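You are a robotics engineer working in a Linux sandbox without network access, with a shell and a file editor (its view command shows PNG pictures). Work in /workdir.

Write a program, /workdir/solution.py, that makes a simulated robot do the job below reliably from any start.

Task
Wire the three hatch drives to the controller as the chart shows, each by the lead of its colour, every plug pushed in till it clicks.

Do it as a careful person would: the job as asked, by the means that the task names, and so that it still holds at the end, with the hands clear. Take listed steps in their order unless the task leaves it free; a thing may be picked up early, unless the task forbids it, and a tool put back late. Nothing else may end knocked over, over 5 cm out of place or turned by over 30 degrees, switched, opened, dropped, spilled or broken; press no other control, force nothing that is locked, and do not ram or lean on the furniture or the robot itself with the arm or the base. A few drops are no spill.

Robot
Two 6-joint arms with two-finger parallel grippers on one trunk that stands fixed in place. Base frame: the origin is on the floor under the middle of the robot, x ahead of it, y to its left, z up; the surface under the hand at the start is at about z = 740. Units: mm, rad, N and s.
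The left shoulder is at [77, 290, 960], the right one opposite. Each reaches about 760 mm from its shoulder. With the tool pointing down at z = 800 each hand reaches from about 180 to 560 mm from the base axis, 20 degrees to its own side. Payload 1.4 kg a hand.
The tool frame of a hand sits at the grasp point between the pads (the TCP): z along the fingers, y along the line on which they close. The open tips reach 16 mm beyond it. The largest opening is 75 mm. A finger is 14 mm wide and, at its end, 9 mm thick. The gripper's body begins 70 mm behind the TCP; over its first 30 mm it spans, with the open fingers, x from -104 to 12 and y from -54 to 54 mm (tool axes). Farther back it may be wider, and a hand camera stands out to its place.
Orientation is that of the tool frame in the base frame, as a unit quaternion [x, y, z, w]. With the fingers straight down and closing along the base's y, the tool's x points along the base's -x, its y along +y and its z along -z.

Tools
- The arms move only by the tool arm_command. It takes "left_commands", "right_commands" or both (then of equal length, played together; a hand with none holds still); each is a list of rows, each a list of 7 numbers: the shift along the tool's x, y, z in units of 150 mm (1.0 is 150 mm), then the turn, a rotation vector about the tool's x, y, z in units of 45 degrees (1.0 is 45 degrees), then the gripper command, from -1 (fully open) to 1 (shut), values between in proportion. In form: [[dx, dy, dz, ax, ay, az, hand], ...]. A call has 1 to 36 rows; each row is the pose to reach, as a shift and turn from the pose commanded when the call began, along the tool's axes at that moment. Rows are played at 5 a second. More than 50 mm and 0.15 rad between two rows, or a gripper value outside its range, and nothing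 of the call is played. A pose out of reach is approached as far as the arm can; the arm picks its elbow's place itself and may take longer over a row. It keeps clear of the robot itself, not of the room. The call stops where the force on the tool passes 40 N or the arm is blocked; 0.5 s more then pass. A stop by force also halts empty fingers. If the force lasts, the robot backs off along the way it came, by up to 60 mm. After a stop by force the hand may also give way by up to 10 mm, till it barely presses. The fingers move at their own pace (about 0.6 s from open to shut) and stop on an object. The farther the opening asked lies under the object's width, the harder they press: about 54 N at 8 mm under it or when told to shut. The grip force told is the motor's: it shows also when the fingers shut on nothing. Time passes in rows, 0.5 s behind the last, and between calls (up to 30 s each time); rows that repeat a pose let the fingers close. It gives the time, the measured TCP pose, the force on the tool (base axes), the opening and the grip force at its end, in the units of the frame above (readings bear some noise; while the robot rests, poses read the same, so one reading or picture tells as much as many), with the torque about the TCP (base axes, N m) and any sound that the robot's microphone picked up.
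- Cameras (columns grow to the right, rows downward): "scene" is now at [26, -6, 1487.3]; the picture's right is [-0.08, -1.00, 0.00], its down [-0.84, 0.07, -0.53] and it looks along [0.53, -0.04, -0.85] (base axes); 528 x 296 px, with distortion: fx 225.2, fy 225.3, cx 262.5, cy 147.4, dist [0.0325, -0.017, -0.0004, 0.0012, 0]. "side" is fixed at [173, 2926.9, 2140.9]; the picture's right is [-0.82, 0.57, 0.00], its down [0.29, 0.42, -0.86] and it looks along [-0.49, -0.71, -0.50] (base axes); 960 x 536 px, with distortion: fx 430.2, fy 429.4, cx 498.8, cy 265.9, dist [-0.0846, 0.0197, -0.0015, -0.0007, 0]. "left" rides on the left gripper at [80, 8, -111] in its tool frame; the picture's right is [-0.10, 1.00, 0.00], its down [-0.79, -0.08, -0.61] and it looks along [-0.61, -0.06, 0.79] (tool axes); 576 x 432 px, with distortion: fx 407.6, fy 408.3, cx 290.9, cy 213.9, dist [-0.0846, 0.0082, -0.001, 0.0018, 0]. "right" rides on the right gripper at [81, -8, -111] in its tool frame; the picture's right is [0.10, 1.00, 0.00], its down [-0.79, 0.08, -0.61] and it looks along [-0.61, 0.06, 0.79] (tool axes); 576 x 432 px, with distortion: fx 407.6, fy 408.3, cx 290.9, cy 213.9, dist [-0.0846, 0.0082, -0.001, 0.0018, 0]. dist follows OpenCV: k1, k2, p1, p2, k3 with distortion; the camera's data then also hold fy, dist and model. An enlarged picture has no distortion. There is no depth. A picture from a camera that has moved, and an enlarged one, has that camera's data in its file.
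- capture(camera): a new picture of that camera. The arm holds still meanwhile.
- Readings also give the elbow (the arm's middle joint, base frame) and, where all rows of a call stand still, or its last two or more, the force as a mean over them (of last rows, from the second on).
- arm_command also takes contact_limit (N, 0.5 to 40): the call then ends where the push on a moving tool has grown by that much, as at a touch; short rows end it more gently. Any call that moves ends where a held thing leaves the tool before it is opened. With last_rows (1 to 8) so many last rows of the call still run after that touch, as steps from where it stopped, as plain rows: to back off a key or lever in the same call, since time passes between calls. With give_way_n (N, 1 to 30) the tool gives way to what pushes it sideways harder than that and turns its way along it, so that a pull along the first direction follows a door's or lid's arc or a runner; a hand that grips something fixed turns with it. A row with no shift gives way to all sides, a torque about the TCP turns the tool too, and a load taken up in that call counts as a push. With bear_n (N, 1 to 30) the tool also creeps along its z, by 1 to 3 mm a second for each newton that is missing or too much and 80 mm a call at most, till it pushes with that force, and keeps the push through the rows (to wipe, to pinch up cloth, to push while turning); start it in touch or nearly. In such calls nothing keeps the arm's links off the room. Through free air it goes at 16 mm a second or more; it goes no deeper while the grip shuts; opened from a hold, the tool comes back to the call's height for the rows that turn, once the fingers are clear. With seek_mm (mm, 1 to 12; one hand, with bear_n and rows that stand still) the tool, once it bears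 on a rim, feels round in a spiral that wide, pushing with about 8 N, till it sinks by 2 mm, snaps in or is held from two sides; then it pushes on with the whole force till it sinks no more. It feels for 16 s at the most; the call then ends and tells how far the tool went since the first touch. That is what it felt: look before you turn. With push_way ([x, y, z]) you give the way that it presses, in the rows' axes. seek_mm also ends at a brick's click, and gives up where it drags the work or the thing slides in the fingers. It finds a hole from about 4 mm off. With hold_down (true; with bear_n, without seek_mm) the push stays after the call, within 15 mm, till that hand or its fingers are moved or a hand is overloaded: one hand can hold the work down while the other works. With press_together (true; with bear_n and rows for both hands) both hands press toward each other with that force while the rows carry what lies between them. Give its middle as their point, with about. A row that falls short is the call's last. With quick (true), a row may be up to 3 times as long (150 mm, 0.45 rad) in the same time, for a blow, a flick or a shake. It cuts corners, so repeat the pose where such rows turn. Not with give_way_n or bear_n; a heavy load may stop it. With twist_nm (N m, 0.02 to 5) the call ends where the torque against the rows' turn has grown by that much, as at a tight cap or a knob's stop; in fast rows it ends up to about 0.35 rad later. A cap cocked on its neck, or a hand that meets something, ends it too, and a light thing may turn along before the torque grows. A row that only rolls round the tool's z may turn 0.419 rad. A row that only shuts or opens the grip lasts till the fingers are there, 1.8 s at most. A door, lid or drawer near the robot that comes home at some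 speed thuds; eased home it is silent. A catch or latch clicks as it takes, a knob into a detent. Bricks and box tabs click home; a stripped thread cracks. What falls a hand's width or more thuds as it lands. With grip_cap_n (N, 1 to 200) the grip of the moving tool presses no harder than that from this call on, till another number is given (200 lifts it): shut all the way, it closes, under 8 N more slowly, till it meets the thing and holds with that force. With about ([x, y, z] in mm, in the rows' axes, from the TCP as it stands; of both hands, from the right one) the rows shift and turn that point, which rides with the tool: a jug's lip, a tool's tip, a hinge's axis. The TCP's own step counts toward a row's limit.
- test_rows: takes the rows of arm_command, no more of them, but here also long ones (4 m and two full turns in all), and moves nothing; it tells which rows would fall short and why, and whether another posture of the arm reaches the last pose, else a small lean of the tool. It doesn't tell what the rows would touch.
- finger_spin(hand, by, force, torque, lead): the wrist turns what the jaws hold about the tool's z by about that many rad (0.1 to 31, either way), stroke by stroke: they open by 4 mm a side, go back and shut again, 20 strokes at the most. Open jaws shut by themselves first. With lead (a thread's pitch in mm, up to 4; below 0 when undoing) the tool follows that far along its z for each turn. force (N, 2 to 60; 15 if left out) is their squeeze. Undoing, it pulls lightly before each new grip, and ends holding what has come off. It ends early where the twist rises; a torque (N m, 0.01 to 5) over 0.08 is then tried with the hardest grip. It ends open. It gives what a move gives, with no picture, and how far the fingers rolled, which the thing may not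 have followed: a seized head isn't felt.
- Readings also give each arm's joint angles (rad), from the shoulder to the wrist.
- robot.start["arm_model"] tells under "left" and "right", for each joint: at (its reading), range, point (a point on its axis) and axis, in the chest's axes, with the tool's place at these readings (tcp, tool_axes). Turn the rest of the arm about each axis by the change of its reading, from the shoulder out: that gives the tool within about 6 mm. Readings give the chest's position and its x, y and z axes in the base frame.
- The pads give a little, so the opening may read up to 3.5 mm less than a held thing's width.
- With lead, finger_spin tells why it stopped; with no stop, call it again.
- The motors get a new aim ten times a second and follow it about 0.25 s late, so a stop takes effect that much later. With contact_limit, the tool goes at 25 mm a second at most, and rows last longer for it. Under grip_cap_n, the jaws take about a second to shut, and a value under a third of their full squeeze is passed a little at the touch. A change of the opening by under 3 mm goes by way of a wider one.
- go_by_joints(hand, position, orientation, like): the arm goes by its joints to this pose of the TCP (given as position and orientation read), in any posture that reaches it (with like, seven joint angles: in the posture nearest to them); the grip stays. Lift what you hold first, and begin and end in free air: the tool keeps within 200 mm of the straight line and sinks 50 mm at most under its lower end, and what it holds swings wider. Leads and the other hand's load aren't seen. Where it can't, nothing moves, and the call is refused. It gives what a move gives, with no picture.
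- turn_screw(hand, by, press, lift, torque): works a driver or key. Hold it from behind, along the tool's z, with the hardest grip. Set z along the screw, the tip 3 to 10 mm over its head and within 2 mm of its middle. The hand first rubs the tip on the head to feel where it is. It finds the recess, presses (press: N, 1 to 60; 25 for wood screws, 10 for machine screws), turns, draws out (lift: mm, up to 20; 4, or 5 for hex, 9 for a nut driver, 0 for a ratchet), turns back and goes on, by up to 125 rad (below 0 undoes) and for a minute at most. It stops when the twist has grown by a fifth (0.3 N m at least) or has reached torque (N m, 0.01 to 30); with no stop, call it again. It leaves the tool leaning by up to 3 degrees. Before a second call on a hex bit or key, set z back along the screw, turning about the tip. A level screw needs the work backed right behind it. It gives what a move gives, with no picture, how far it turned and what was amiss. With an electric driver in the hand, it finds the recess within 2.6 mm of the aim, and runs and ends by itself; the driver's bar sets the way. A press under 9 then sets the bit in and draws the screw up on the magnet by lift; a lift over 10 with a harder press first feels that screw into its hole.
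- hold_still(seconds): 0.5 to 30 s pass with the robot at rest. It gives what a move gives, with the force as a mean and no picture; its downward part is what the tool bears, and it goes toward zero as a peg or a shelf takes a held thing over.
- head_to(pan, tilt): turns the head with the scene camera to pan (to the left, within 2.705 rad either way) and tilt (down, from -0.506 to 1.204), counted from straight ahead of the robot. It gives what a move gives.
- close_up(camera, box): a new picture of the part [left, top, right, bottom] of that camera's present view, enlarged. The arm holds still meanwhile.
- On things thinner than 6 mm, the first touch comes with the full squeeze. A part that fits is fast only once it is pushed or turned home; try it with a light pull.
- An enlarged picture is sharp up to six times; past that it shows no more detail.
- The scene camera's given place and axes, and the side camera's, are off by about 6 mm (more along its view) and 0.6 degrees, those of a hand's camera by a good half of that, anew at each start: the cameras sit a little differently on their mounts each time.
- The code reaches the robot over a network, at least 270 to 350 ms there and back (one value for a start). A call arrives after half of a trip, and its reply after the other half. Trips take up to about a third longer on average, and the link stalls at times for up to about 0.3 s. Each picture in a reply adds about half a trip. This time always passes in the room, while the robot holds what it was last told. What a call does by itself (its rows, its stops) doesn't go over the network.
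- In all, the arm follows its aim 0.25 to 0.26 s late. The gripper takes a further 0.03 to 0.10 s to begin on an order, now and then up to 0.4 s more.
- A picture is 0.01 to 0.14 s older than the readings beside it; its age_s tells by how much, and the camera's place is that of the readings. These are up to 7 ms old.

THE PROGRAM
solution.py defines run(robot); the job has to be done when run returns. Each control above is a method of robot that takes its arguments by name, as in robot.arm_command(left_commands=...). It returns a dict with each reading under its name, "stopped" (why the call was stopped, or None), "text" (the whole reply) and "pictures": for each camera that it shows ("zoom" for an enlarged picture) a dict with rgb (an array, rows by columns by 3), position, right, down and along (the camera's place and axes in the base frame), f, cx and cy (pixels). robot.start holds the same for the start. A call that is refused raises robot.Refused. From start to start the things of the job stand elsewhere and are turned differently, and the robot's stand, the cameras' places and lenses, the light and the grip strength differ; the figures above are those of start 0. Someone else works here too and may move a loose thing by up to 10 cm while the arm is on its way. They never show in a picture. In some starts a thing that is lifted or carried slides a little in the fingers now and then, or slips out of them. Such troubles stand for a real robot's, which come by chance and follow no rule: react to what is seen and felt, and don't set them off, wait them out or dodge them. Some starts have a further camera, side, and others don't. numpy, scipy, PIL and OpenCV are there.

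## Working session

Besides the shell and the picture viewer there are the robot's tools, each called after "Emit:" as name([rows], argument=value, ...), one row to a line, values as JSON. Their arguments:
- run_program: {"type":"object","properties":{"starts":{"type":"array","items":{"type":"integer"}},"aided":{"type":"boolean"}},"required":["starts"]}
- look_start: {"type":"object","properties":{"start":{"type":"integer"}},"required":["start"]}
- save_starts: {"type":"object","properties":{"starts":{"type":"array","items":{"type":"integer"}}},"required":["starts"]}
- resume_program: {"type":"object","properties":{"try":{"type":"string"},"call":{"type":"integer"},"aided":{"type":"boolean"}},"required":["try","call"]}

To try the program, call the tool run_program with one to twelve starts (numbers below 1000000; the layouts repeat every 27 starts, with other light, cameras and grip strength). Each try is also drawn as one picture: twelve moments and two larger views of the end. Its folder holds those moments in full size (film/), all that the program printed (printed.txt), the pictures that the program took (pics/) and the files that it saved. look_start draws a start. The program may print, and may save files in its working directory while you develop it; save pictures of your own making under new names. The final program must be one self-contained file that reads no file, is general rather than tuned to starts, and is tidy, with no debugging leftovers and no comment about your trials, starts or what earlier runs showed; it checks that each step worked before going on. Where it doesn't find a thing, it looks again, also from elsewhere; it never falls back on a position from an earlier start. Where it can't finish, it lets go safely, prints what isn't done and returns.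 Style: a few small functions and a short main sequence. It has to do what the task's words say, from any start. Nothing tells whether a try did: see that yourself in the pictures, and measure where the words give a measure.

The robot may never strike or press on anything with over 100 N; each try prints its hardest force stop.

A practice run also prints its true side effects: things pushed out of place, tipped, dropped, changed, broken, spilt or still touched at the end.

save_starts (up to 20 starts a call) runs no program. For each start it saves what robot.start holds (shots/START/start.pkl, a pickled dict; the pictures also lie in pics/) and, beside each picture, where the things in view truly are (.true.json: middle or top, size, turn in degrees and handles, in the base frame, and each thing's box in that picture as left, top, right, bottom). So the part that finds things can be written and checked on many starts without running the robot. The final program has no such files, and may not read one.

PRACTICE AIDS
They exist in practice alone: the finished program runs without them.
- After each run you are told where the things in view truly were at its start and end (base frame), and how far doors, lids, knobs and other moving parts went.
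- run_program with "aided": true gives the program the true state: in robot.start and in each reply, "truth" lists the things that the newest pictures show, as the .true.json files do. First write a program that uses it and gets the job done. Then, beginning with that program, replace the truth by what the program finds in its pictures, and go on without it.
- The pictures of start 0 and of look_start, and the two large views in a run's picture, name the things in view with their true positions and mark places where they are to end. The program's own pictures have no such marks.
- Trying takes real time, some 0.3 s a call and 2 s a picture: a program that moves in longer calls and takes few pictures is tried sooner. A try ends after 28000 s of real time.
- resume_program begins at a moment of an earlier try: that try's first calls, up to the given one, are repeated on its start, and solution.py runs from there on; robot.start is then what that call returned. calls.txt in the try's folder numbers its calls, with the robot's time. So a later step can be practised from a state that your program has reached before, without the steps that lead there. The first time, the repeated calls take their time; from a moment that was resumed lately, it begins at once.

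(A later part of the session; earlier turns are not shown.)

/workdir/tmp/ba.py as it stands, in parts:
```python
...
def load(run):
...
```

View /workdir/tmp/m.png

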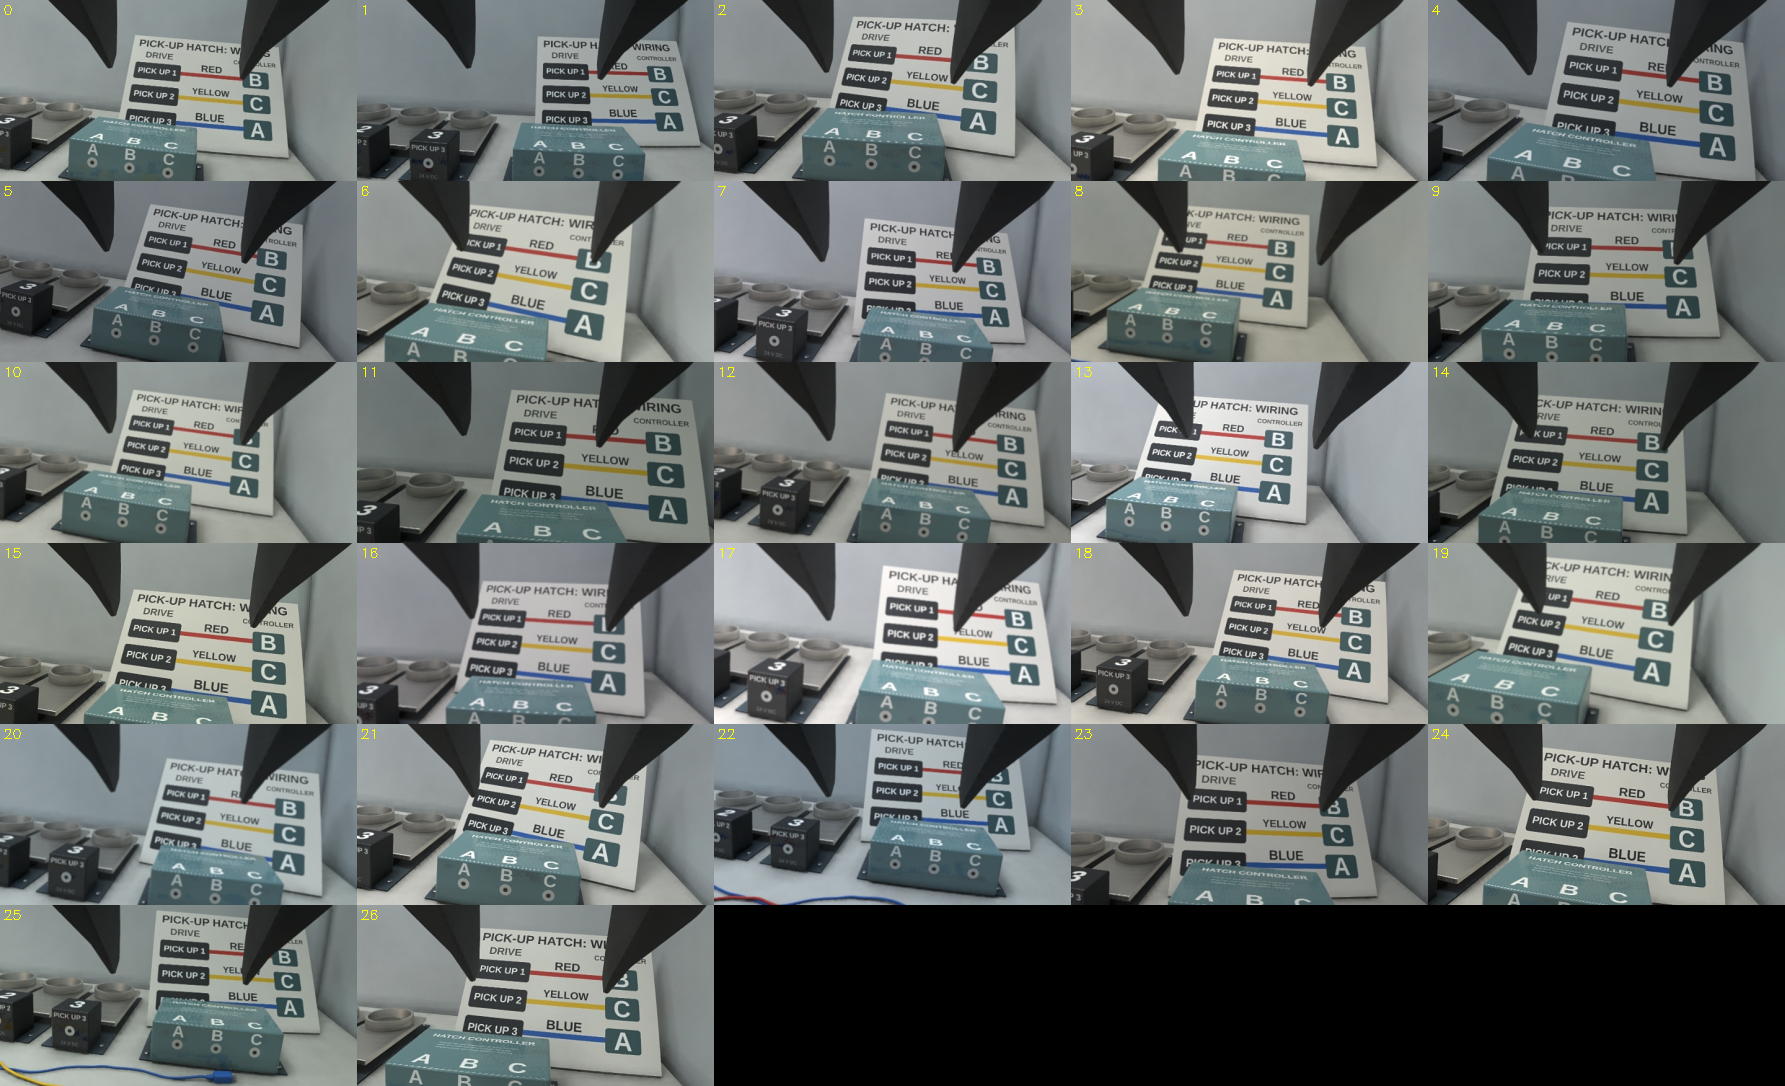

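View /workdir/tmp/m2.png

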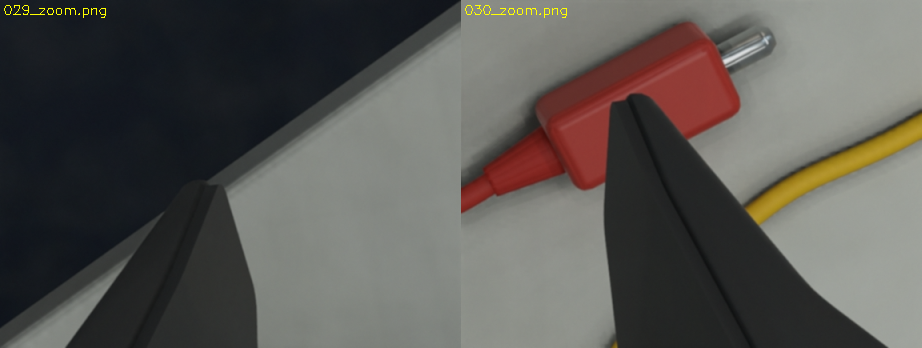

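```bash
cd /workdir; python3 tmp/ba.py $(cd runs; ls -d 00[678]_start*) ; cat > tmp/ba3.py <<'E'
import sys,pickle,time; sys.path[:0]=['dev','tmp']
import numpy as np
np.set_printoptions(precision=2,suppress=True,linewidth=190)
D=pickle.load(open('tmp/ba.pkl','rb'))
def rod(v):
    a=np.linalg.norm(v,axis=-1)[...,None,None]+1e-12
    K=np.cross(np.eye(3),v[...,None,:])/a
    return np.eye(3)+np.sin(a)*K+(1-np.cos(a))*K@K
def grav(P,A,tcp):
    pts=[(.5*(P[1]+P[2]),1.2,2),(.5*(P[2]+P[3]),1.0,3),(P[4],.4,4),(P[5],.4,5),(.6*P[5]+.4*tcp,.7,6)]
    t=np.zeros(6)
    for c,m,n in pts:
        for j in range(n): t[j]+=A[j]@np.cross(c-P[j],[0,0,-m*9.81])/1000
    return t
NP=24
class Set:
    def __init__(s,V):
        s.V=V; s.P=np.array([v['P'] for v in V]); s.A=np.array([v['A'] for v in V]); s.tcp=np.array([v['tcp'] for v in V])
        s.c=np.array([v['p']['position'] for v in V]); s.C=np.array([[v['p'][k] for k in('right','down','along')] for v in V]).transpose(0,2,1)
        s.g=np.array([grav(v['P'],v['A'],v['tcp']) for v in V])-[0,7,4.5,0,0,0]; s.b=np.tanh(np.array([v['dq'] for v in V])/.02)
    def cams(s,x,tcp=False):
        dq=np.radians(x[:6]+x[12:18]*s.g+x[18:24]*s.b); c=s.c+s.C@x[6:9]; C=s.C@rod(np.radians(x[9:12]))
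        if tcp: c=s.tcp
        for j in range(5,-1,-1):
            r=rod(s.A[:,j]*dq[:,j,None]); c=s.P[:,j]+np.einsum('nij,nj->ni',r,c-s.P[:,j]); C=r@C
        return c,C
def px(c,C,X):
    q=np.einsum('ni,nij->nj',X-c,C); return np.array([290.9,213.9])+407.6*q[:,:2]/q[:,2:],q[:,2]
def gn(f,x,n=8):
    for it in range(n):
        e,m=f(x); Jm=np.array([(f(x+1e-3*d)[0]-e)/1e-3 for d in np.eye(len(x))]).T
        w=np.ones(len(e)); w[:m]=1/np.sqrt(1+(e[:m]/(2 if it>2 else 10))**2)
        x=x-np.linalg.lstsq(Jm*w[:,None],e*w,rcond=None)[0]
    return x,f(x)[0][:m]
def back(c,C,u,z):
    d=C@[(u[0]-290.9)/407.6,(u[1]-213.9)/407.6,1]; t=(z-c[2])/d[2]; return c+d*t,t
if __name__=='__main__':
  allx=[]; res={}
  for run,(V0,T) in sorted(D.items(),key=lambda a:int(a[0].split('start')[1])):
    Ss={}
    for h in('left','right'):
        V=[v for v in V0 if v['h']==h]; S=Set(V); x=np.zeros(NP)
        sig=np.r_[[3]*6,[3]*3,[.4]*3,.01,.2,.3,1,1,.01,[.3]*6]
        ob=[]
        for i,v in enumerate(V):
            for col,a,b,r in v['plugs']:
                X,t=back(S.c[i],S.C[i],(a,b),747.3)
                for (cc,_),Y in T.items():
                    if cc==col and t>0 and np.linalg.norm(X-Y)<70 and .75<r*t/407/8.5<1.35: ob.append((i,a,b,*Y))
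        ob=np.array(ob); I=ob[:,0].astype(int)
        def f(x):
            c,C=S.cams(x); e=((px(c[I],C[I],ob[:,3:])[0]-ob[:,1:3])/1.5).ravel(); return np.r_[e,x/sig],len(e)
        x,e=gn(f,x,4); c,C=S.cams(x); L=[];ro=[]
        for i,v in enumerate(V):
            for o in v['rings']:
                X,t=back(c[i],C[i],o,781)
                if not .8<o[2]*t/407.6/18<1.3: continue
                for k,l in enumerate(L):
                    if abs(l[1]-X[1])<28 and abs(l[0]-X[0])<50: break
                else: L.append(X); k=len(L)-1
                ro.append((i,k,o[0],o[1]))
        ro=np.array(ro); RI,RK=ro[:,:2].T.astype(int)
        def f2(x):
            c,C=S.cams(x[:NP]); Y=np.c_[x[NP+1:].reshape(-1,2),np.full(len(L),x[NP])]
            e=np.r_[((px(c[I],C[I],ob[:,3:])[0]-ob[:,1:3])/1.5).ravel(),(px(c[RI],C[RI],Y[RK])[0]-ro[:,2:]).ravel()/.7]
            return np.r_[e,x[:NP]/sig,(x[NP]-781)/5],len(e)
        x,e=gn(f2,np.r_[x,781,np.array(L)[:,:2].ravel()])
        L=x[NP+1:].reshape(-1,2); n=np.bincount(RK); L=L[n>1]; L=L[np.argsort(-L[:,1])]
        te=S.cams(x[:NP],True)[0]-S.tcp
        print(run[4:],h[0],f'{np.median(abs(e)):.2f} z={x[NP]:.1f}',' '.join(f'({a:.0f},{b:.0f})' for a,b in L),'tcp',te[5].round(0))
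        allx.append(np.r_[x[:NP],te[0],te[5]]); res[run,h]=x[:NP],L
  allx=np.array(allx); pickle.dump((allx,res),open('tmp/allx.pkl','wb'))
  for a in(allx[::2],allx[1::2]): print(a.mean(0)); print(a.std(0)); print(np.corrcoef(a[:,[0,1,2,3,4,5,13,14,15,16]].T))
E
time python3 tmp/ba3.py
```

```text
start0 l 0.43 z=780.8 (557,382) (553,231) (551,80) (549,-117) (549,-186) tcp [-7.  3.  1.]
start0 r 0.20 z=781.1 (553,89) (551,-102) (551,-167) (550,-232) tcp [ 1. -1.  1.]
start1 l 0.17 z=780.0 (551,233) (552,87) (554,-59) tcp [ 1. -1.  1.]
start1 r 0.20 z=783.0 (548,83) (549,-62) (549,-251) (549,-315) (549,-380) tcp [-2.  1.  1.]
start2 l 0.58 z=781.3 (506,335) (504,184) (502,34) tcp [-1.  5.  1.]
start2 r 0.65 z=780.4 (499,44) (500,-148) (500,-214) (501,-280) tcp [-5. -5. -6.]
start3 l 0.19 z=783.4 (499,330) (498,185) (498,40) tcp [-3.  2.  1.]
start3 r 0.14 z=782.3 (500,37) (500,-152) (499,-217) (499,-282) tcp [-1. -1.  3.]
start4 l 0.47 z=780.8 (449,336) (452,188) (455,39) tcp [-2.  6. -2.]
start4 r 0.31 z=776.9 (454,49) (454,-148) (454,-215) (455,-282) tcp [ 4. -3. -3.]
start5 l 0.28 z=780.4 (549,333) (553,189) (556,45) tcp [ 3. -1. -1.]
start5 r 0.25 z=779.7 (552,195) (552,46) (553,-148) (554,-215) (554,-281) tcp [-0. -3. -1.]
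start6 l 0.18 z=780.8 (451,382) (451,236) (451,90) tcp [ 2. -1. -2.]
start6 r 0.24 z=778.5 (453,-99) (453,-166) (452,-232) tcp [-1. -4. -1.]
start7 l 0.23 z=780.8 (553,235) (554,87) (556,-61) tcp [-0.  4. -1.]
start7 r 0.23 z=781.5 (549,90) (550,-58) (550,-249) (551,-315) (551,-381) tcp [-1. -2.  5.]
start8 l 0.53 z=780.4 (556,435) (553,285) (551,136) (550,-58) (551,-192) tcp [-5.  6. -4.]
start8 r 0.17 z=780.1 (554,-50) (554,-116) (553,-183) tcp [ 2. -2. -1.]
start9 l 0.30 z=781.9 (502,382) (500,234) (500,87) tcp [-1.  3.  1.]
start9 r 0.32 z=782.5 (504,-100) (502,-166) (501,-232) tcp [ 1. -3. -3.]
start10 l 0.23 z=781.5 (552,383) (552,236) (552,88) (553,-105) (553,-171) tcp [-2.  1. -2.]
start10 r 0.16 z=781.0 (548,91) (549,-99) (550,-165) (551,-230) tcp [ 0. -3. -0.]
start11 l 0.60 z=780.9 (453,285) (457,132) (459,-19) tcp [-4.  7. -1.]
start11 r 0.27 z=780.3 (452,-6) (452,-199) (613,-252) (452,-266) (453,-332) tcp [-1. -0.  2.]
start12 l 0.17 z=781.0 (551,232) (551,87) (552,-59) tcp [-3.  3.  4.]
start12 r 0.33 z=783.9 (550,93) (551,-56) (551,-249) (551,-315) (552,-381) tcp [-5. -4.  8.]
start13 l 0.28 z=781.8 (548,430) (548,287) (549,145) (550,-42) (551,-108) tcp [ 1. -2.  1.]
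start13 r 0.11 z=781.6 (551,144) (551,-49) (551,-115) (551,-181) tcp [-2. -2.  5.]
start14 l 0.32 z=781.6 (497,381) (497,240) (498,100) tcp [-0. -1.  2.]
start14 r 0.11 z=779.4 (503,-101) (503,-167) (502,-232) tcp [-0. -3.  1.]
start15 l 0.23 z=781.4 (500,334) (502,187) (503,40) tcp [-2.  1.  1.]
start15 r 0.23 z=779.5 (500,32) (500,-155) (500,-219) (500,-283) tcp [ 2.  2. -1.]
start16 l 0.18 z=779.9 (500,330) (500,186) (499,42) tcp [ 1. -1. -1.]
start16 r 0.20 z=781.5 (503,38) (502,-152) (501,-217) (500,-282) tcp [-0.  0.  1.]
start17 l 0.20 z=779.0 (503,233) (502,85) (502,-62) tcp [ 2.  4. -2.]
start17 r 0.63 z=779.3 (500,96) (499,-54) (502,-247) (502,-314) (503,-381) tcp [-2. -4. -1.]
start18 l 0.35 z=784.1 (553,284) (555,135) (558,-13) tcp [-4.  4.  2.]
start18 r 0.24 z=781.3 (553,-7) (553,-200) (552,-266) (552,-332) tcp [-2. -2. -0.]
start19 l 0.62 z=784.6 (451,434) (451,285) (452,136) (454,-62) tcp [-7.  3.  3.]
start19 r 0.35 z=781.1 (454,-48) (453,-115) (452,-182) tcp [ -3. -10.   3.]
start20 l 0.70 z=786.5 (552,235) (555,83) (560,-70) tcp [-7. 12.  1.]
start20 r 0.19 z=781.3 (549,83) (549,-62) (549,-252) (549,-317) (550,-382) tcp [-0. -2.  2.]
start21 l 0.40 z=780.9 (498,336) (502,191) (507,44) tcp [-2.  5.  2.]
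start21 r 0.63 z=783.8 (500,46) (500,-148) (500,-214) (501,-281) tcp [-5. -7.  0.]
start22 l 0.38 z=781.8 (552,234) (553,85) (556,-64) tcp [1. 5. 1.]
start22 r 0.80 z=784.1 (550,108) (550,-44) (551,-243) (551,-311) (553,-379) tcp [-10.  -2.  -1.]
start23 l 0.47 z=780.7 (453,282) (455,132) (458,-19) tcp [ 4.  3. -3.]
start23 r 0.53 z=781.6 (452,-7) (451,-200) (610,-254) (451,-266) (451,-332) tcp [-0. -2.  1.]
start24 l 0.55 z=779.6 (449,331) (448,190) (445,49) tcp [ 1. -3.  0.]
start24 r 0.30 z=783.4 (450,51) (451,-145) (619,-190) (451,-212) (452,-279) tcp [-2. -3.  3.]
start25 l 0.23 z=780.9 (550,233) (551,88) (552,-56) tcp [ 1. -0. -2.]
start25 r 0.62 z=784.1 (549,97) (550,-51) (551,-248) (551,-314) (553,-383) tcp [-11.  -6.  -5.]
start26 l 0.10 z=780.0 (450,382) (451,237) (451,93) tcp [ 1.  1. -1.]
start26 r 0.45 z=780.7 (451,-94) (643,-145) (452,-161) (452,-228) tcp [-1. -2.  2.]
[-0.42  0.24 -0.5   0.77 -0.3   0.69  1.13  0.59 -0.45 -0.12 -0.04 -0.1  -0.    0.04  0.04  0.33  0.43  0.   -0.15  0.04  0.02 -0.05 -0.07 -0.11 -0.05  1.72  1.04 -1.15  2.47  0.01]
[0.91 1.28 1.69 2.41 1.68 1.94 1.76 1.62 3.82 0.21 0.2  0.12 0.   0.08 0.13 0.27 0.95 0.   0.11 0.08 0.08 0.12 0.08 0.12 2.61 3.89 3.23 3.01 3.2  1.97]
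[[ 1.   -0.19  0.23 -0.28  0.93 -0.19  0.32  0.2  -0.13 -0.09]
 [-0.19  1.   -0.95  0.83 -0.01 -0.08 -0.78  0.03  0.27  0.52]
 [ 0.23 -0.95  1.   -0.95  0.03  0.13  0.85  0.09 -0.39 -0.63]
 [-0.28  0.83 -0.95  1.   -0.09 -0.18 -0.88 -0.23  0.5   0.74]
 [ 0.93 -0.01  0.03 -0.09  1.   -0.07  0.1   0.05  0.02 -0.04]
 [-0.19 -0.08  0.13 -0.18 -0.07  1.   -0.06 -0.11 -0.2  -0.27]
 [ 0.32 -0.78  0.85 -0.88  0.1  -0.06  1.    0.19 -0.31 -0.57]
 [ 0.2   0.03  0.09 -0.23  0.05 -0.11  0.19  1.   -0.7  -0.23]
 [-0.13  0.27 -0.39  0.5   0.02 -0.2  -0.31 -0.7   1.    0.51]
 [-0.09  0.52 -0.63  0.74 -0.04 -0.27 -0.57 -0.23  0.51  1.  ]]
[-0.1   0.5  -1.02  1.38 -0.01 -0.54 -0.13 -0.16 -1.99 -0.15  0.15  0.11 -0.    0.04  0.11  0.32  0.61 -0.   -0.19 -0.03 -0.02 -0.03 -0.08 -0.09 -1.03 -0.88  2.63 -1.59 -2.71  0.64]
[0.67 1.1  1.3  1.84 1.31 1.65 1.94 1.68 3.77 0.26 0.19 0.15 0.   0.08 0.15 0.24 0.77 0.   0.11 0.09 0.07 0.12 0.08 0.12 2.83 3.14 2.82 3.17 2.42 3.03]
[[ 1.   -0.39  0.21 -0.2   0.87 -0.25  0.24  0.03  0.13 -0.1 ]
 [-0.39  1.   -0.9   0.79 -0.38 -0.18 -0.62  0.3   0.05  0.32]
 [ 0.21 -0.9   1.   -0.93  0.19  0.2   0.47 -0.26 -0.38 -0.4 ]
 [-0.2   0.79 -0.93  1.   -0.21 -0.14 -0.5   0.19  0.47  0.59]
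 [ 0.87 -0.38  0.19 -0.21  1.   -0.09  0.16 -0.21  0.27 -0.14]
 [-0.25 -0.18  0.2  -0.14 -0.09  1.    0.03 -0.2  -0.09 -0.17]
 [ 0.24 -0.62  0.47 -0.5   0.16  0.03  1.    0.27 -0.02 -0.39]
 [ 0.03  0.3  -0.26  0.19 -0.21 -0.2   0.27  1.   -0.37  0.04]
 [ 0.13  0.05 -0.38  0.47  0.27 -0.09 -0.02 -0.37  1.    0.31]
 [-0.1   0.32 -0.4   0.59 -0.14 -0.17 -0.39  0.04  0.31  1.  ]]
real	0m32.129s
user	0m31.690s
sys	0m0.053s
```

```bash
cd /workdir; cat > tmp/ba4.py <<'E'
import sys; sys.path[:0]=['dev','tmp']
from ba3 import *
allx,res=pickle.load(open('tmp/allx.pkl','rb'))
def layout(run):
    L=res[run,'right'][1]; L=L[L[:,0]<590]; x0=round(np.median(L[:,0])/50)*50; y0=round((L[-1,1]+232)/50)*50
    return np.array([[x0,y0+y,781] for y in(385,237.5,90,-100,-166,-232)],float)
class Set2(Set):
    def cams(s,x,tcp=False):
        dq=np.radians(x[:6]+x[12:18]*s.g+x[18:24]*s.b); c=s.c+s.C@x[6:9]; C=s.C@rod(np.radians(x[9:12]))
        r=rod(np.radians(s.C@x[24:27])); c=s.tcp+np.einsum('nij,nj->ni',r,c-s.tcp); C=r@C
        if tcp: c=s.tcp
        for j in range(5,-1,-1):
            r=rod(s.A[:,j]*dq[:,j,None]); c=s.P[:,j]+np.einsum('nij,nj->ni',r,c-s.P[:,j]); C=r@C
        return c,C
if __name__=='__main__':
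  pickle.dump({int(r.split('start')[1]):layout(r) for r in D},open('tmp/layouts.pkl','wb'))
  for name,sig in dict(joint=np.r_[[3]*6,[3]*3,[.4]*3,.01,.2,.3,1,1,.01,[.3]*6,[.001]*3],both=np.r_[[3]*6,[3]*3,[.4]*3,.01,.2,.3,1,1,.01,[.3]*6,[3]*3],tool=np.r_[[.3]*6,[3]*3,[.4]*3,.01,.2,.3,1,1,.01,[.3]*6,[3]*3]).items():
    X=[];E=[]
    for run,(V0,T) in sorted(D.items(),key=lambda a:int(a[0].split('start')[1])):
      for h in('left','right'):
        V=[v for v in V0 if v['h']==h]; S=Set2(V); x=np.r_[res[run,h][0],0,0,0]; c,C=S.cams(x); L=layout(run); ob=[]
        for i,v in enumerate(V):
            for col,a,b,r in v['plugs']:
                Z,t=back(c[i],C[i],(a,b),747.3)
                for (cc,_),Y in T.items():
                    if cc==col and t>0 and np.linalg.norm(Z-Y)<12: ob.append((i,a,b,*Y,1.5))
            for o in v['rings']:
                Z,t=back(c[i],C[i],o,781)
                for Y in L:
                    if .8<o[2]*t/407.6/18<1.3 and np.linalg.norm(Z-Y)<25: ob.append((i,*o[:2],*Y,.7))
        ob=np.array(ob); I=ob[:,0].astype(int)
        def f(x):
            c,C=S.cams(x); e=((px(c[I],C[I],ob[:,3:6])[0]-ob[:,1:3])/ob[:,6:]).ravel(); return np.r_[e,x/sig],len(e)
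        x,e=gn(f,x,6); X.append(np.r_[x,(S.cams(x,True)[0]-S.tcp)[5]]); E.append(np.sqrt(np.mean(np.minimum(e**2,25))))
    X=np.array(X); print(name,np.mean(E).round(2),np.max(E).round(2))
    for a in(X[::2],X[1::2]): print('  m',a.mean(0)); print('  s',a.std(0))
E
time python3 tmp/ba4.py
```

```text
joint 1.23 2.66
  m [-0.43  0.43 -0.52  0.9  -0.25  0.64  1.25  2.56 -0.56  0.05  0.01 -0.06  0.    0.09  0.03  0.42  0.08 -0.   -0.06 -0.03 -0.05 -0.1  -0.06 -0.09  0.   -0.   -0.   -2.22  2.74 -0.72]
  s [0.77 2.33 2.38 2.65 1.56 2.07 2.21 2.21 3.87 0.28 0.24 0.18 0.   0.08 0.19 0.38 1.72 0.   0.25 0.09 0.09 0.15 0.13 0.2  0.   0.   0.   2.23 4.06 4.32]
  m [-0.21  0.82 -0.92  1.2   0.01 -0.53  0.47  1.46 -1.72 -0.08  0.11  0.05  0.    0.03  0.11  0.26  0.72 -0.   -0.22 -0.04 -0.05 -0.09 -0.06 -0.13 -0.    0.    0.   -1.29 -3.58 -1.56]
  s [0.66 1.51 1.41 1.65 1.24 1.63 2.45 2.08 3.81 0.31 0.22 0.18 0.   0.09 0.22 0.31 1.24 0.   0.18 0.1  0.1  0.14 0.09 0.15 0.   0.   0.   2.02 3.36 4.14]
both 1.21 2.57
  m [-0.38  0.45 -0.52  0.88 -0.18  0.08  1.    2.56 -0.5  -0.1   0.05 -0.01  0.    0.09  0.04  0.44  0.15 -0.   -0.06 -0.03 -0.06 -0.08 -0.05 -0.09  0.27  0.23 -0.58 -2.15  3.12 -0.81]
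  s [0.76 2.47 2.55 2.81 1.52 1.29 1.86 2.34 3.77 0.09 0.08 0.02 0.   0.09 0.19 0.39 1.67 0.   0.25 0.1  0.09 0.15 0.12 0.2  0.76 0.92 1.08 2.12 3.42 4.38]
  m [-0.18  0.82 -0.91  1.18  0.05 -0.22  0.25  1.36 -1.74 -0.06  0.02 -0.    0.    0.03  0.11  0.24  0.73 -0.   -0.22 -0.05 -0.06 -0.1  -0.06 -0.13 -0.07  0.35 -0.14 -1.35 -3.29 -1.63]
  s [0.67 1.5  1.41 1.64 1.23 1.19 2.19 2.07 3.8  0.08 0.1  0.02 0.   0.11 0.21 0.35 1.19 0.   0.18 0.1  0.11 0.15 0.09 0.14 0.6  0.59 1.1  2.11 3.07 4.26]
tool 1.36 2.6
  m [-0.24  0.01  0.07  0.24 -0.13 -0.    1.52  3.15 -0.54 -0.12  0.07 -0.01  0.    0.12  0.1   0.42  0.22 -0.   -0.06 -0.04 -0.06 -0.09 -0.05 -0.1   0.74  0.34 -0.69 -2.8   2.65 -0.98]
  s [0.34 0.27 0.3  0.53 1.01 0.04 3.07 2.78 3.77 0.11 0.12 0.03 0.   0.12 0.31 0.5  1.58 0.   0.23 0.14 0.1  0.16 0.12 0.26 1.15 1.61 1.69 3.48 4.66 5.2 ]
  m [-0.11  0.09  0.15  0.32  0.03 -0.01 -0.42  1.9  -1.69 -0.08 -0.01 -0.01  0.    0.01  0.13  0.12  0.57 -0.   -0.22 -0.01 -0.04 -0.14 -0.07 -0.13  0.13  0.44 -0.35 -2.82 -3.24 -2.43]
  s [0.31 0.3  0.26 0.47 0.85 0.03 3.15 2.64 3.82 0.1  0.13 0.03 0.   0.14 0.23 0.38 1.17 0.   0.16 0.11 0.16 0.22 0.11 0.18 1.01 0.99 1.53 3.26 3.42 4.45]
real	0m43.913s
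user	0m43.345s
sys	0m0.044s
```

```bash
cd /workdir; cat > tmp/ba5.py <<'E'
import sys; sys.path[:0]=['dev','tmp']
from ba4 import *
class Set3(Set):
    def cams(s,x,tcp=False):
        dq=np.radians(x[:6]+x[12:18]*s.g+x[18:24]*s.b); c=s.c+s.C@x[6:9]; C=s.C@rod(np.radians(x[9:12]))
        w=np.einsum('nji,nj->ni',s.A,x[24:30]+x[30:36]*s.g+x[36:42]*(s.q-s.q.mean(0)))
        r=rod(np.radians(w)); c=s.tcp+np.einsum('nij,nj->ni',r,c-s.tcp); C=r@C
        if tcp: c=s.tcp
        for j in range(5,-1,-1):
            r=rod(s.A[:,j]*dq[:,j,None]); c=s.P[:,j]+np.einsum('nij,nj->ni',r,c-s.P[:,j]); C=r@C
        dq=np.radians(x[42:48]*(s.q-s.q.mean(0)))
        for j in range(5,-1,-1):
            r=rod(s.A[:,j]*dq[:,j,None]); c=s.P[:,j]+np.einsum('nij,nj->ni',r,c-s.P[:,j]); C=r@C
        return c,C
OBS={}
for run,(V0,T) in sorted(D.items(),key=lambda a:int(a[0].split('start')[1])):
      for h in('left','right'):
        V=[v for v in V0 if v['h']==h]; S=Set3(V); S.q=np.array([v['q'] for v in V]); x=np.r_[res[run,h][0],np.zeros(24)]; c,C=S.cams(x); L=layout(run); ob=[]
        for i,v in enumerate(V):
            for col,a,b,r in v['plugs']:
                Z,t=back(c[i],C[i],(a,b),747.3)
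                for (cc,_),Y in T.items():
                    if cc==col and t>0 and np.linalg.norm(Z-Y)<12: ob.append((i,a,b,*Y,1.5))
            for o in v['rings']:
                Z,t=back(c[i],C[i],o,781)
                for Y in L:
                    if .8<o[2]*t/407.6/18<1.3 and np.linalg.norm(Z-Y)<25: ob.append((i,*o[:2],*Y,.7))
        OBS[run,h]=S,np.array(ob),x
if __name__=='__main__':
  z=[.001]*6
  base=np.r_[[3]*6,[3]*3,[.4]*3,.01,.2,.3,1,1,.01,[.3]*6]
  for name,sig in dict(C=np.r_[base,[3]*6,z,z,z],Cg=np.r_[base,[3]*6,.01,.3,.5,1,1,.01,z,z],Cq=np.r_[base,[3]*6,z,[3]*6,z],scale=np.r_[base,z,z,z,[3]*6]).items():
    X=[];E=[]
    for (run,h),(S,ob,x) in OBS.items():
        I=ob[:,0].astype(int)
        def f(x):
            c,C=S.cams(x); e=((px(c[I],C[I],ob[:,3:6])[0]-ob[:,1:3])/ob[:,6:]).ravel(); return np.r_[e,x/sig],len(e)
        x,e=gn(f,x,6); X.append(np.r_[x,(S.cams(x,True)[0]-S.tcp)[5]]); E.append(np.sqrt(np.mean(np.minimum(e**2,25))))
    X=np.array(X); print(name,np.mean(E).round(2),np.max(E).round(2))
    k=np.r_[sig>.02,[True]*3]
    for a in(X[::2],X[1::2]): print('  m',a.mean(0)[k]); print('  s',a.std(0)[k])
E
time python3 tmp/ba5.py
```

```text
C 1.12 2.42
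  m [-0.28 -0.04 -0.06  0.24  0.48  0.12  0.15  1.61 -0.48 -0.02  0.05  0.02  0.11 -0.02  0.6   0.12 -0.06 -0.   -0.04 -0.08 -0.06 -0.06 -0.19  0.25  0.25  0.25 -0.96  0.46 -1.28  4.11  0.35]
  s [1.29 1.89 2.02 2.24 2.31 1.22 1.54 1.94 3.31 0.26 0.19 0.16 0.06 0.16 0.42 0.98 0.23 0.13 0.12 0.15 0.13 0.16 1.46 0.41 0.41 0.41 2.31 1.24 2.39 3.84 3.38]
  m [-0.51  0.79 -0.98  1.15 -0.3   0.03  0.49  0.38 -1.46 -0.13 -0.03 -0.04  0.05  0.1   0.37  0.35 -0.2  -0.05 -0.05 -0.07 -0.02 -0.09  0.73  0.05  0.05  0.05  0.17 -0.2  -0.63 -3.85 -0.93]
  s [0.98 1.43 1.42 1.61 1.48 1.24 1.91 2.   3.23 0.32 0.2  0.16 0.09 0.24 0.29 0.9  0.17 0.11 0.09 0.14 0.13 0.1  1.09 0.28 0.28 0.28 1.25 0.96 1.82 3.32 3.46]
Cg 1.07 2.06
  m [-0.26 -0.11  0.03  0.2   0.55  0.16  0.13  1.55 -0.44  0.01  0.05  0.02  0.12 -0.05  0.54  0.07 -0.06 -0.   -0.04 -0.09 -0.06 -0.06 -0.21  0.23  0.23  0.23 -1.03  0.41  0.    0.06  0.2
  0.13 -1.11  4.13  0.57]
  s [1.19 1.52 1.69 1.98 2.06 1.23 1.42 1.91 3.25 0.22 0.2  0.16 0.14 0.15 0.41 0.88 0.23 0.12 0.1  0.12 0.12 0.19 1.32 0.48 0.48 0.48 1.95 1.23 0.24 0.17 0.87 0.49 2.53 3.7  2.67]
  m [-0.42  0.6  -0.91  1.11 -0.18  0.04  0.41  0.39 -1.3  -0.08 -0.03 -0.03  0.02  0.06  0.24  0.26 -0.21 -0.04 -0.03 -0.05 -0.03 -0.11  0.6   0.12  0.12  0.12  0.04 -0.22  0.11  0.09  0.46
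  0.14 -0.11 -3.4  -0.02]
  s [0.91 1.16 1.25 1.47 1.46 1.27 1.92 1.98 3.33 0.26 0.2  0.15 0.12 0.24 0.36 0.77 0.17 0.08 0.07 0.15 0.11 0.11 1.03 0.4  0.4  0.4  1.28 0.91 0.22 0.15 0.7  0.48 2.05 2.76 3.  ]
Cq 0.94 2.06
  m [-0.3  -0.05 -0.1   0.23  0.64  0.27 -0.09  1.34 -0.63 -0.02  0.03  0.02  0.11 -0.06  0.69 -0.05 -0.09  0.02 -0.04 -0.09 -0.06 -0.07 -0.21  0.27  0.27  0.27 -1.2   0.28  0.12 -0.19 -0.29
  0.01 -0.93  0.1  -0.77  4.65  0.62]
  s [0.97 1.29 1.72 1.85 1.7  1.15 1.23 1.58 2.43 0.22 0.2  0.15 0.15 0.14 0.4  0.46 0.18 0.11 0.09 0.11 0.12 0.13 0.97 0.63 0.63 0.63 1.49 1.13 1.3  1.11 1.8  2.5  2.18 0.76 3.07 2.59 2.8 ]
  m [-0.27  0.44 -1.09  1.29  0.05 -0.04  0.32  0.53 -0.19 -0.02 -0.01 -0.02  0.01  0.13  0.17  0.04 -0.14 -0.02 -0.04 -0.1  -0.03 -0.05  0.33  0.2   0.2   0.2  -0.27 -0.27 -0.78  0.09 -0.65
 -1.12 -0.85 -0.13 -0.42 -3.06  1.17]
  s [0.88 0.99 1.33 1.64 1.52 1.27 1.65 1.51 2.87 0.25 0.18 0.13 0.12 0.26 0.48 0.68 0.15 0.08 0.08 0.14 0.1  0.09 0.91 0.35 0.35 0.35 1.2  0.81 0.74 0.9  1.5  1.85 1.15 0.36 2.58 2.74 2.8 ]
scale 0.96 2.14
  m [-0.53  0.12 -0.45  0.79 -0.3   0.51  0.91  2.32 -0.64  0.02 -0.01 -0.06 -0.03 -0.01  0.66 -0.06 -0.11  0.   -0.02 -0.07 -0.08 -0.09  0.13  0.73 -0.25 -0.02 -0.38 -0.01 -2.25  3.35 -0.4 ]
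  s [0.68 2.26 2.24 2.71 1.51 1.96 1.8  2.13 2.06 0.2  0.26 0.2  0.06 0.14 0.55 0.37 0.1  0.09 0.09 0.11 0.13 0.11 1.05 1.35 0.9  1.11 1.53 0.74 2.6  4.1  3.97]
  m [-0.17  0.72 -1.31  1.72 -0.01 -0.5   0.37  0.62  0.04 -0.04  0.11  0.06  0.02  0.14  0.13 -0.12 -0.12 -0.01 -0.02 -0.07 -0.06 -0.02 -0.53 -0.18 -0.31 -0.49 -0.83 -0.11 -1.66 -3.8   0.26]
  s [0.61 1.61 1.77 2.32 1.22 1.61 2.   1.48 2.77 0.22 0.2  0.17 0.07 0.21 0.59 0.45 0.06 0.08 0.09 0.15 0.07 0.1  0.93 1.12 0.57 0.88 0.91 0.42 2.6  3.45 3.21]
real	2m42.817s
user	2m42.292s
sys	0m0.082s
```

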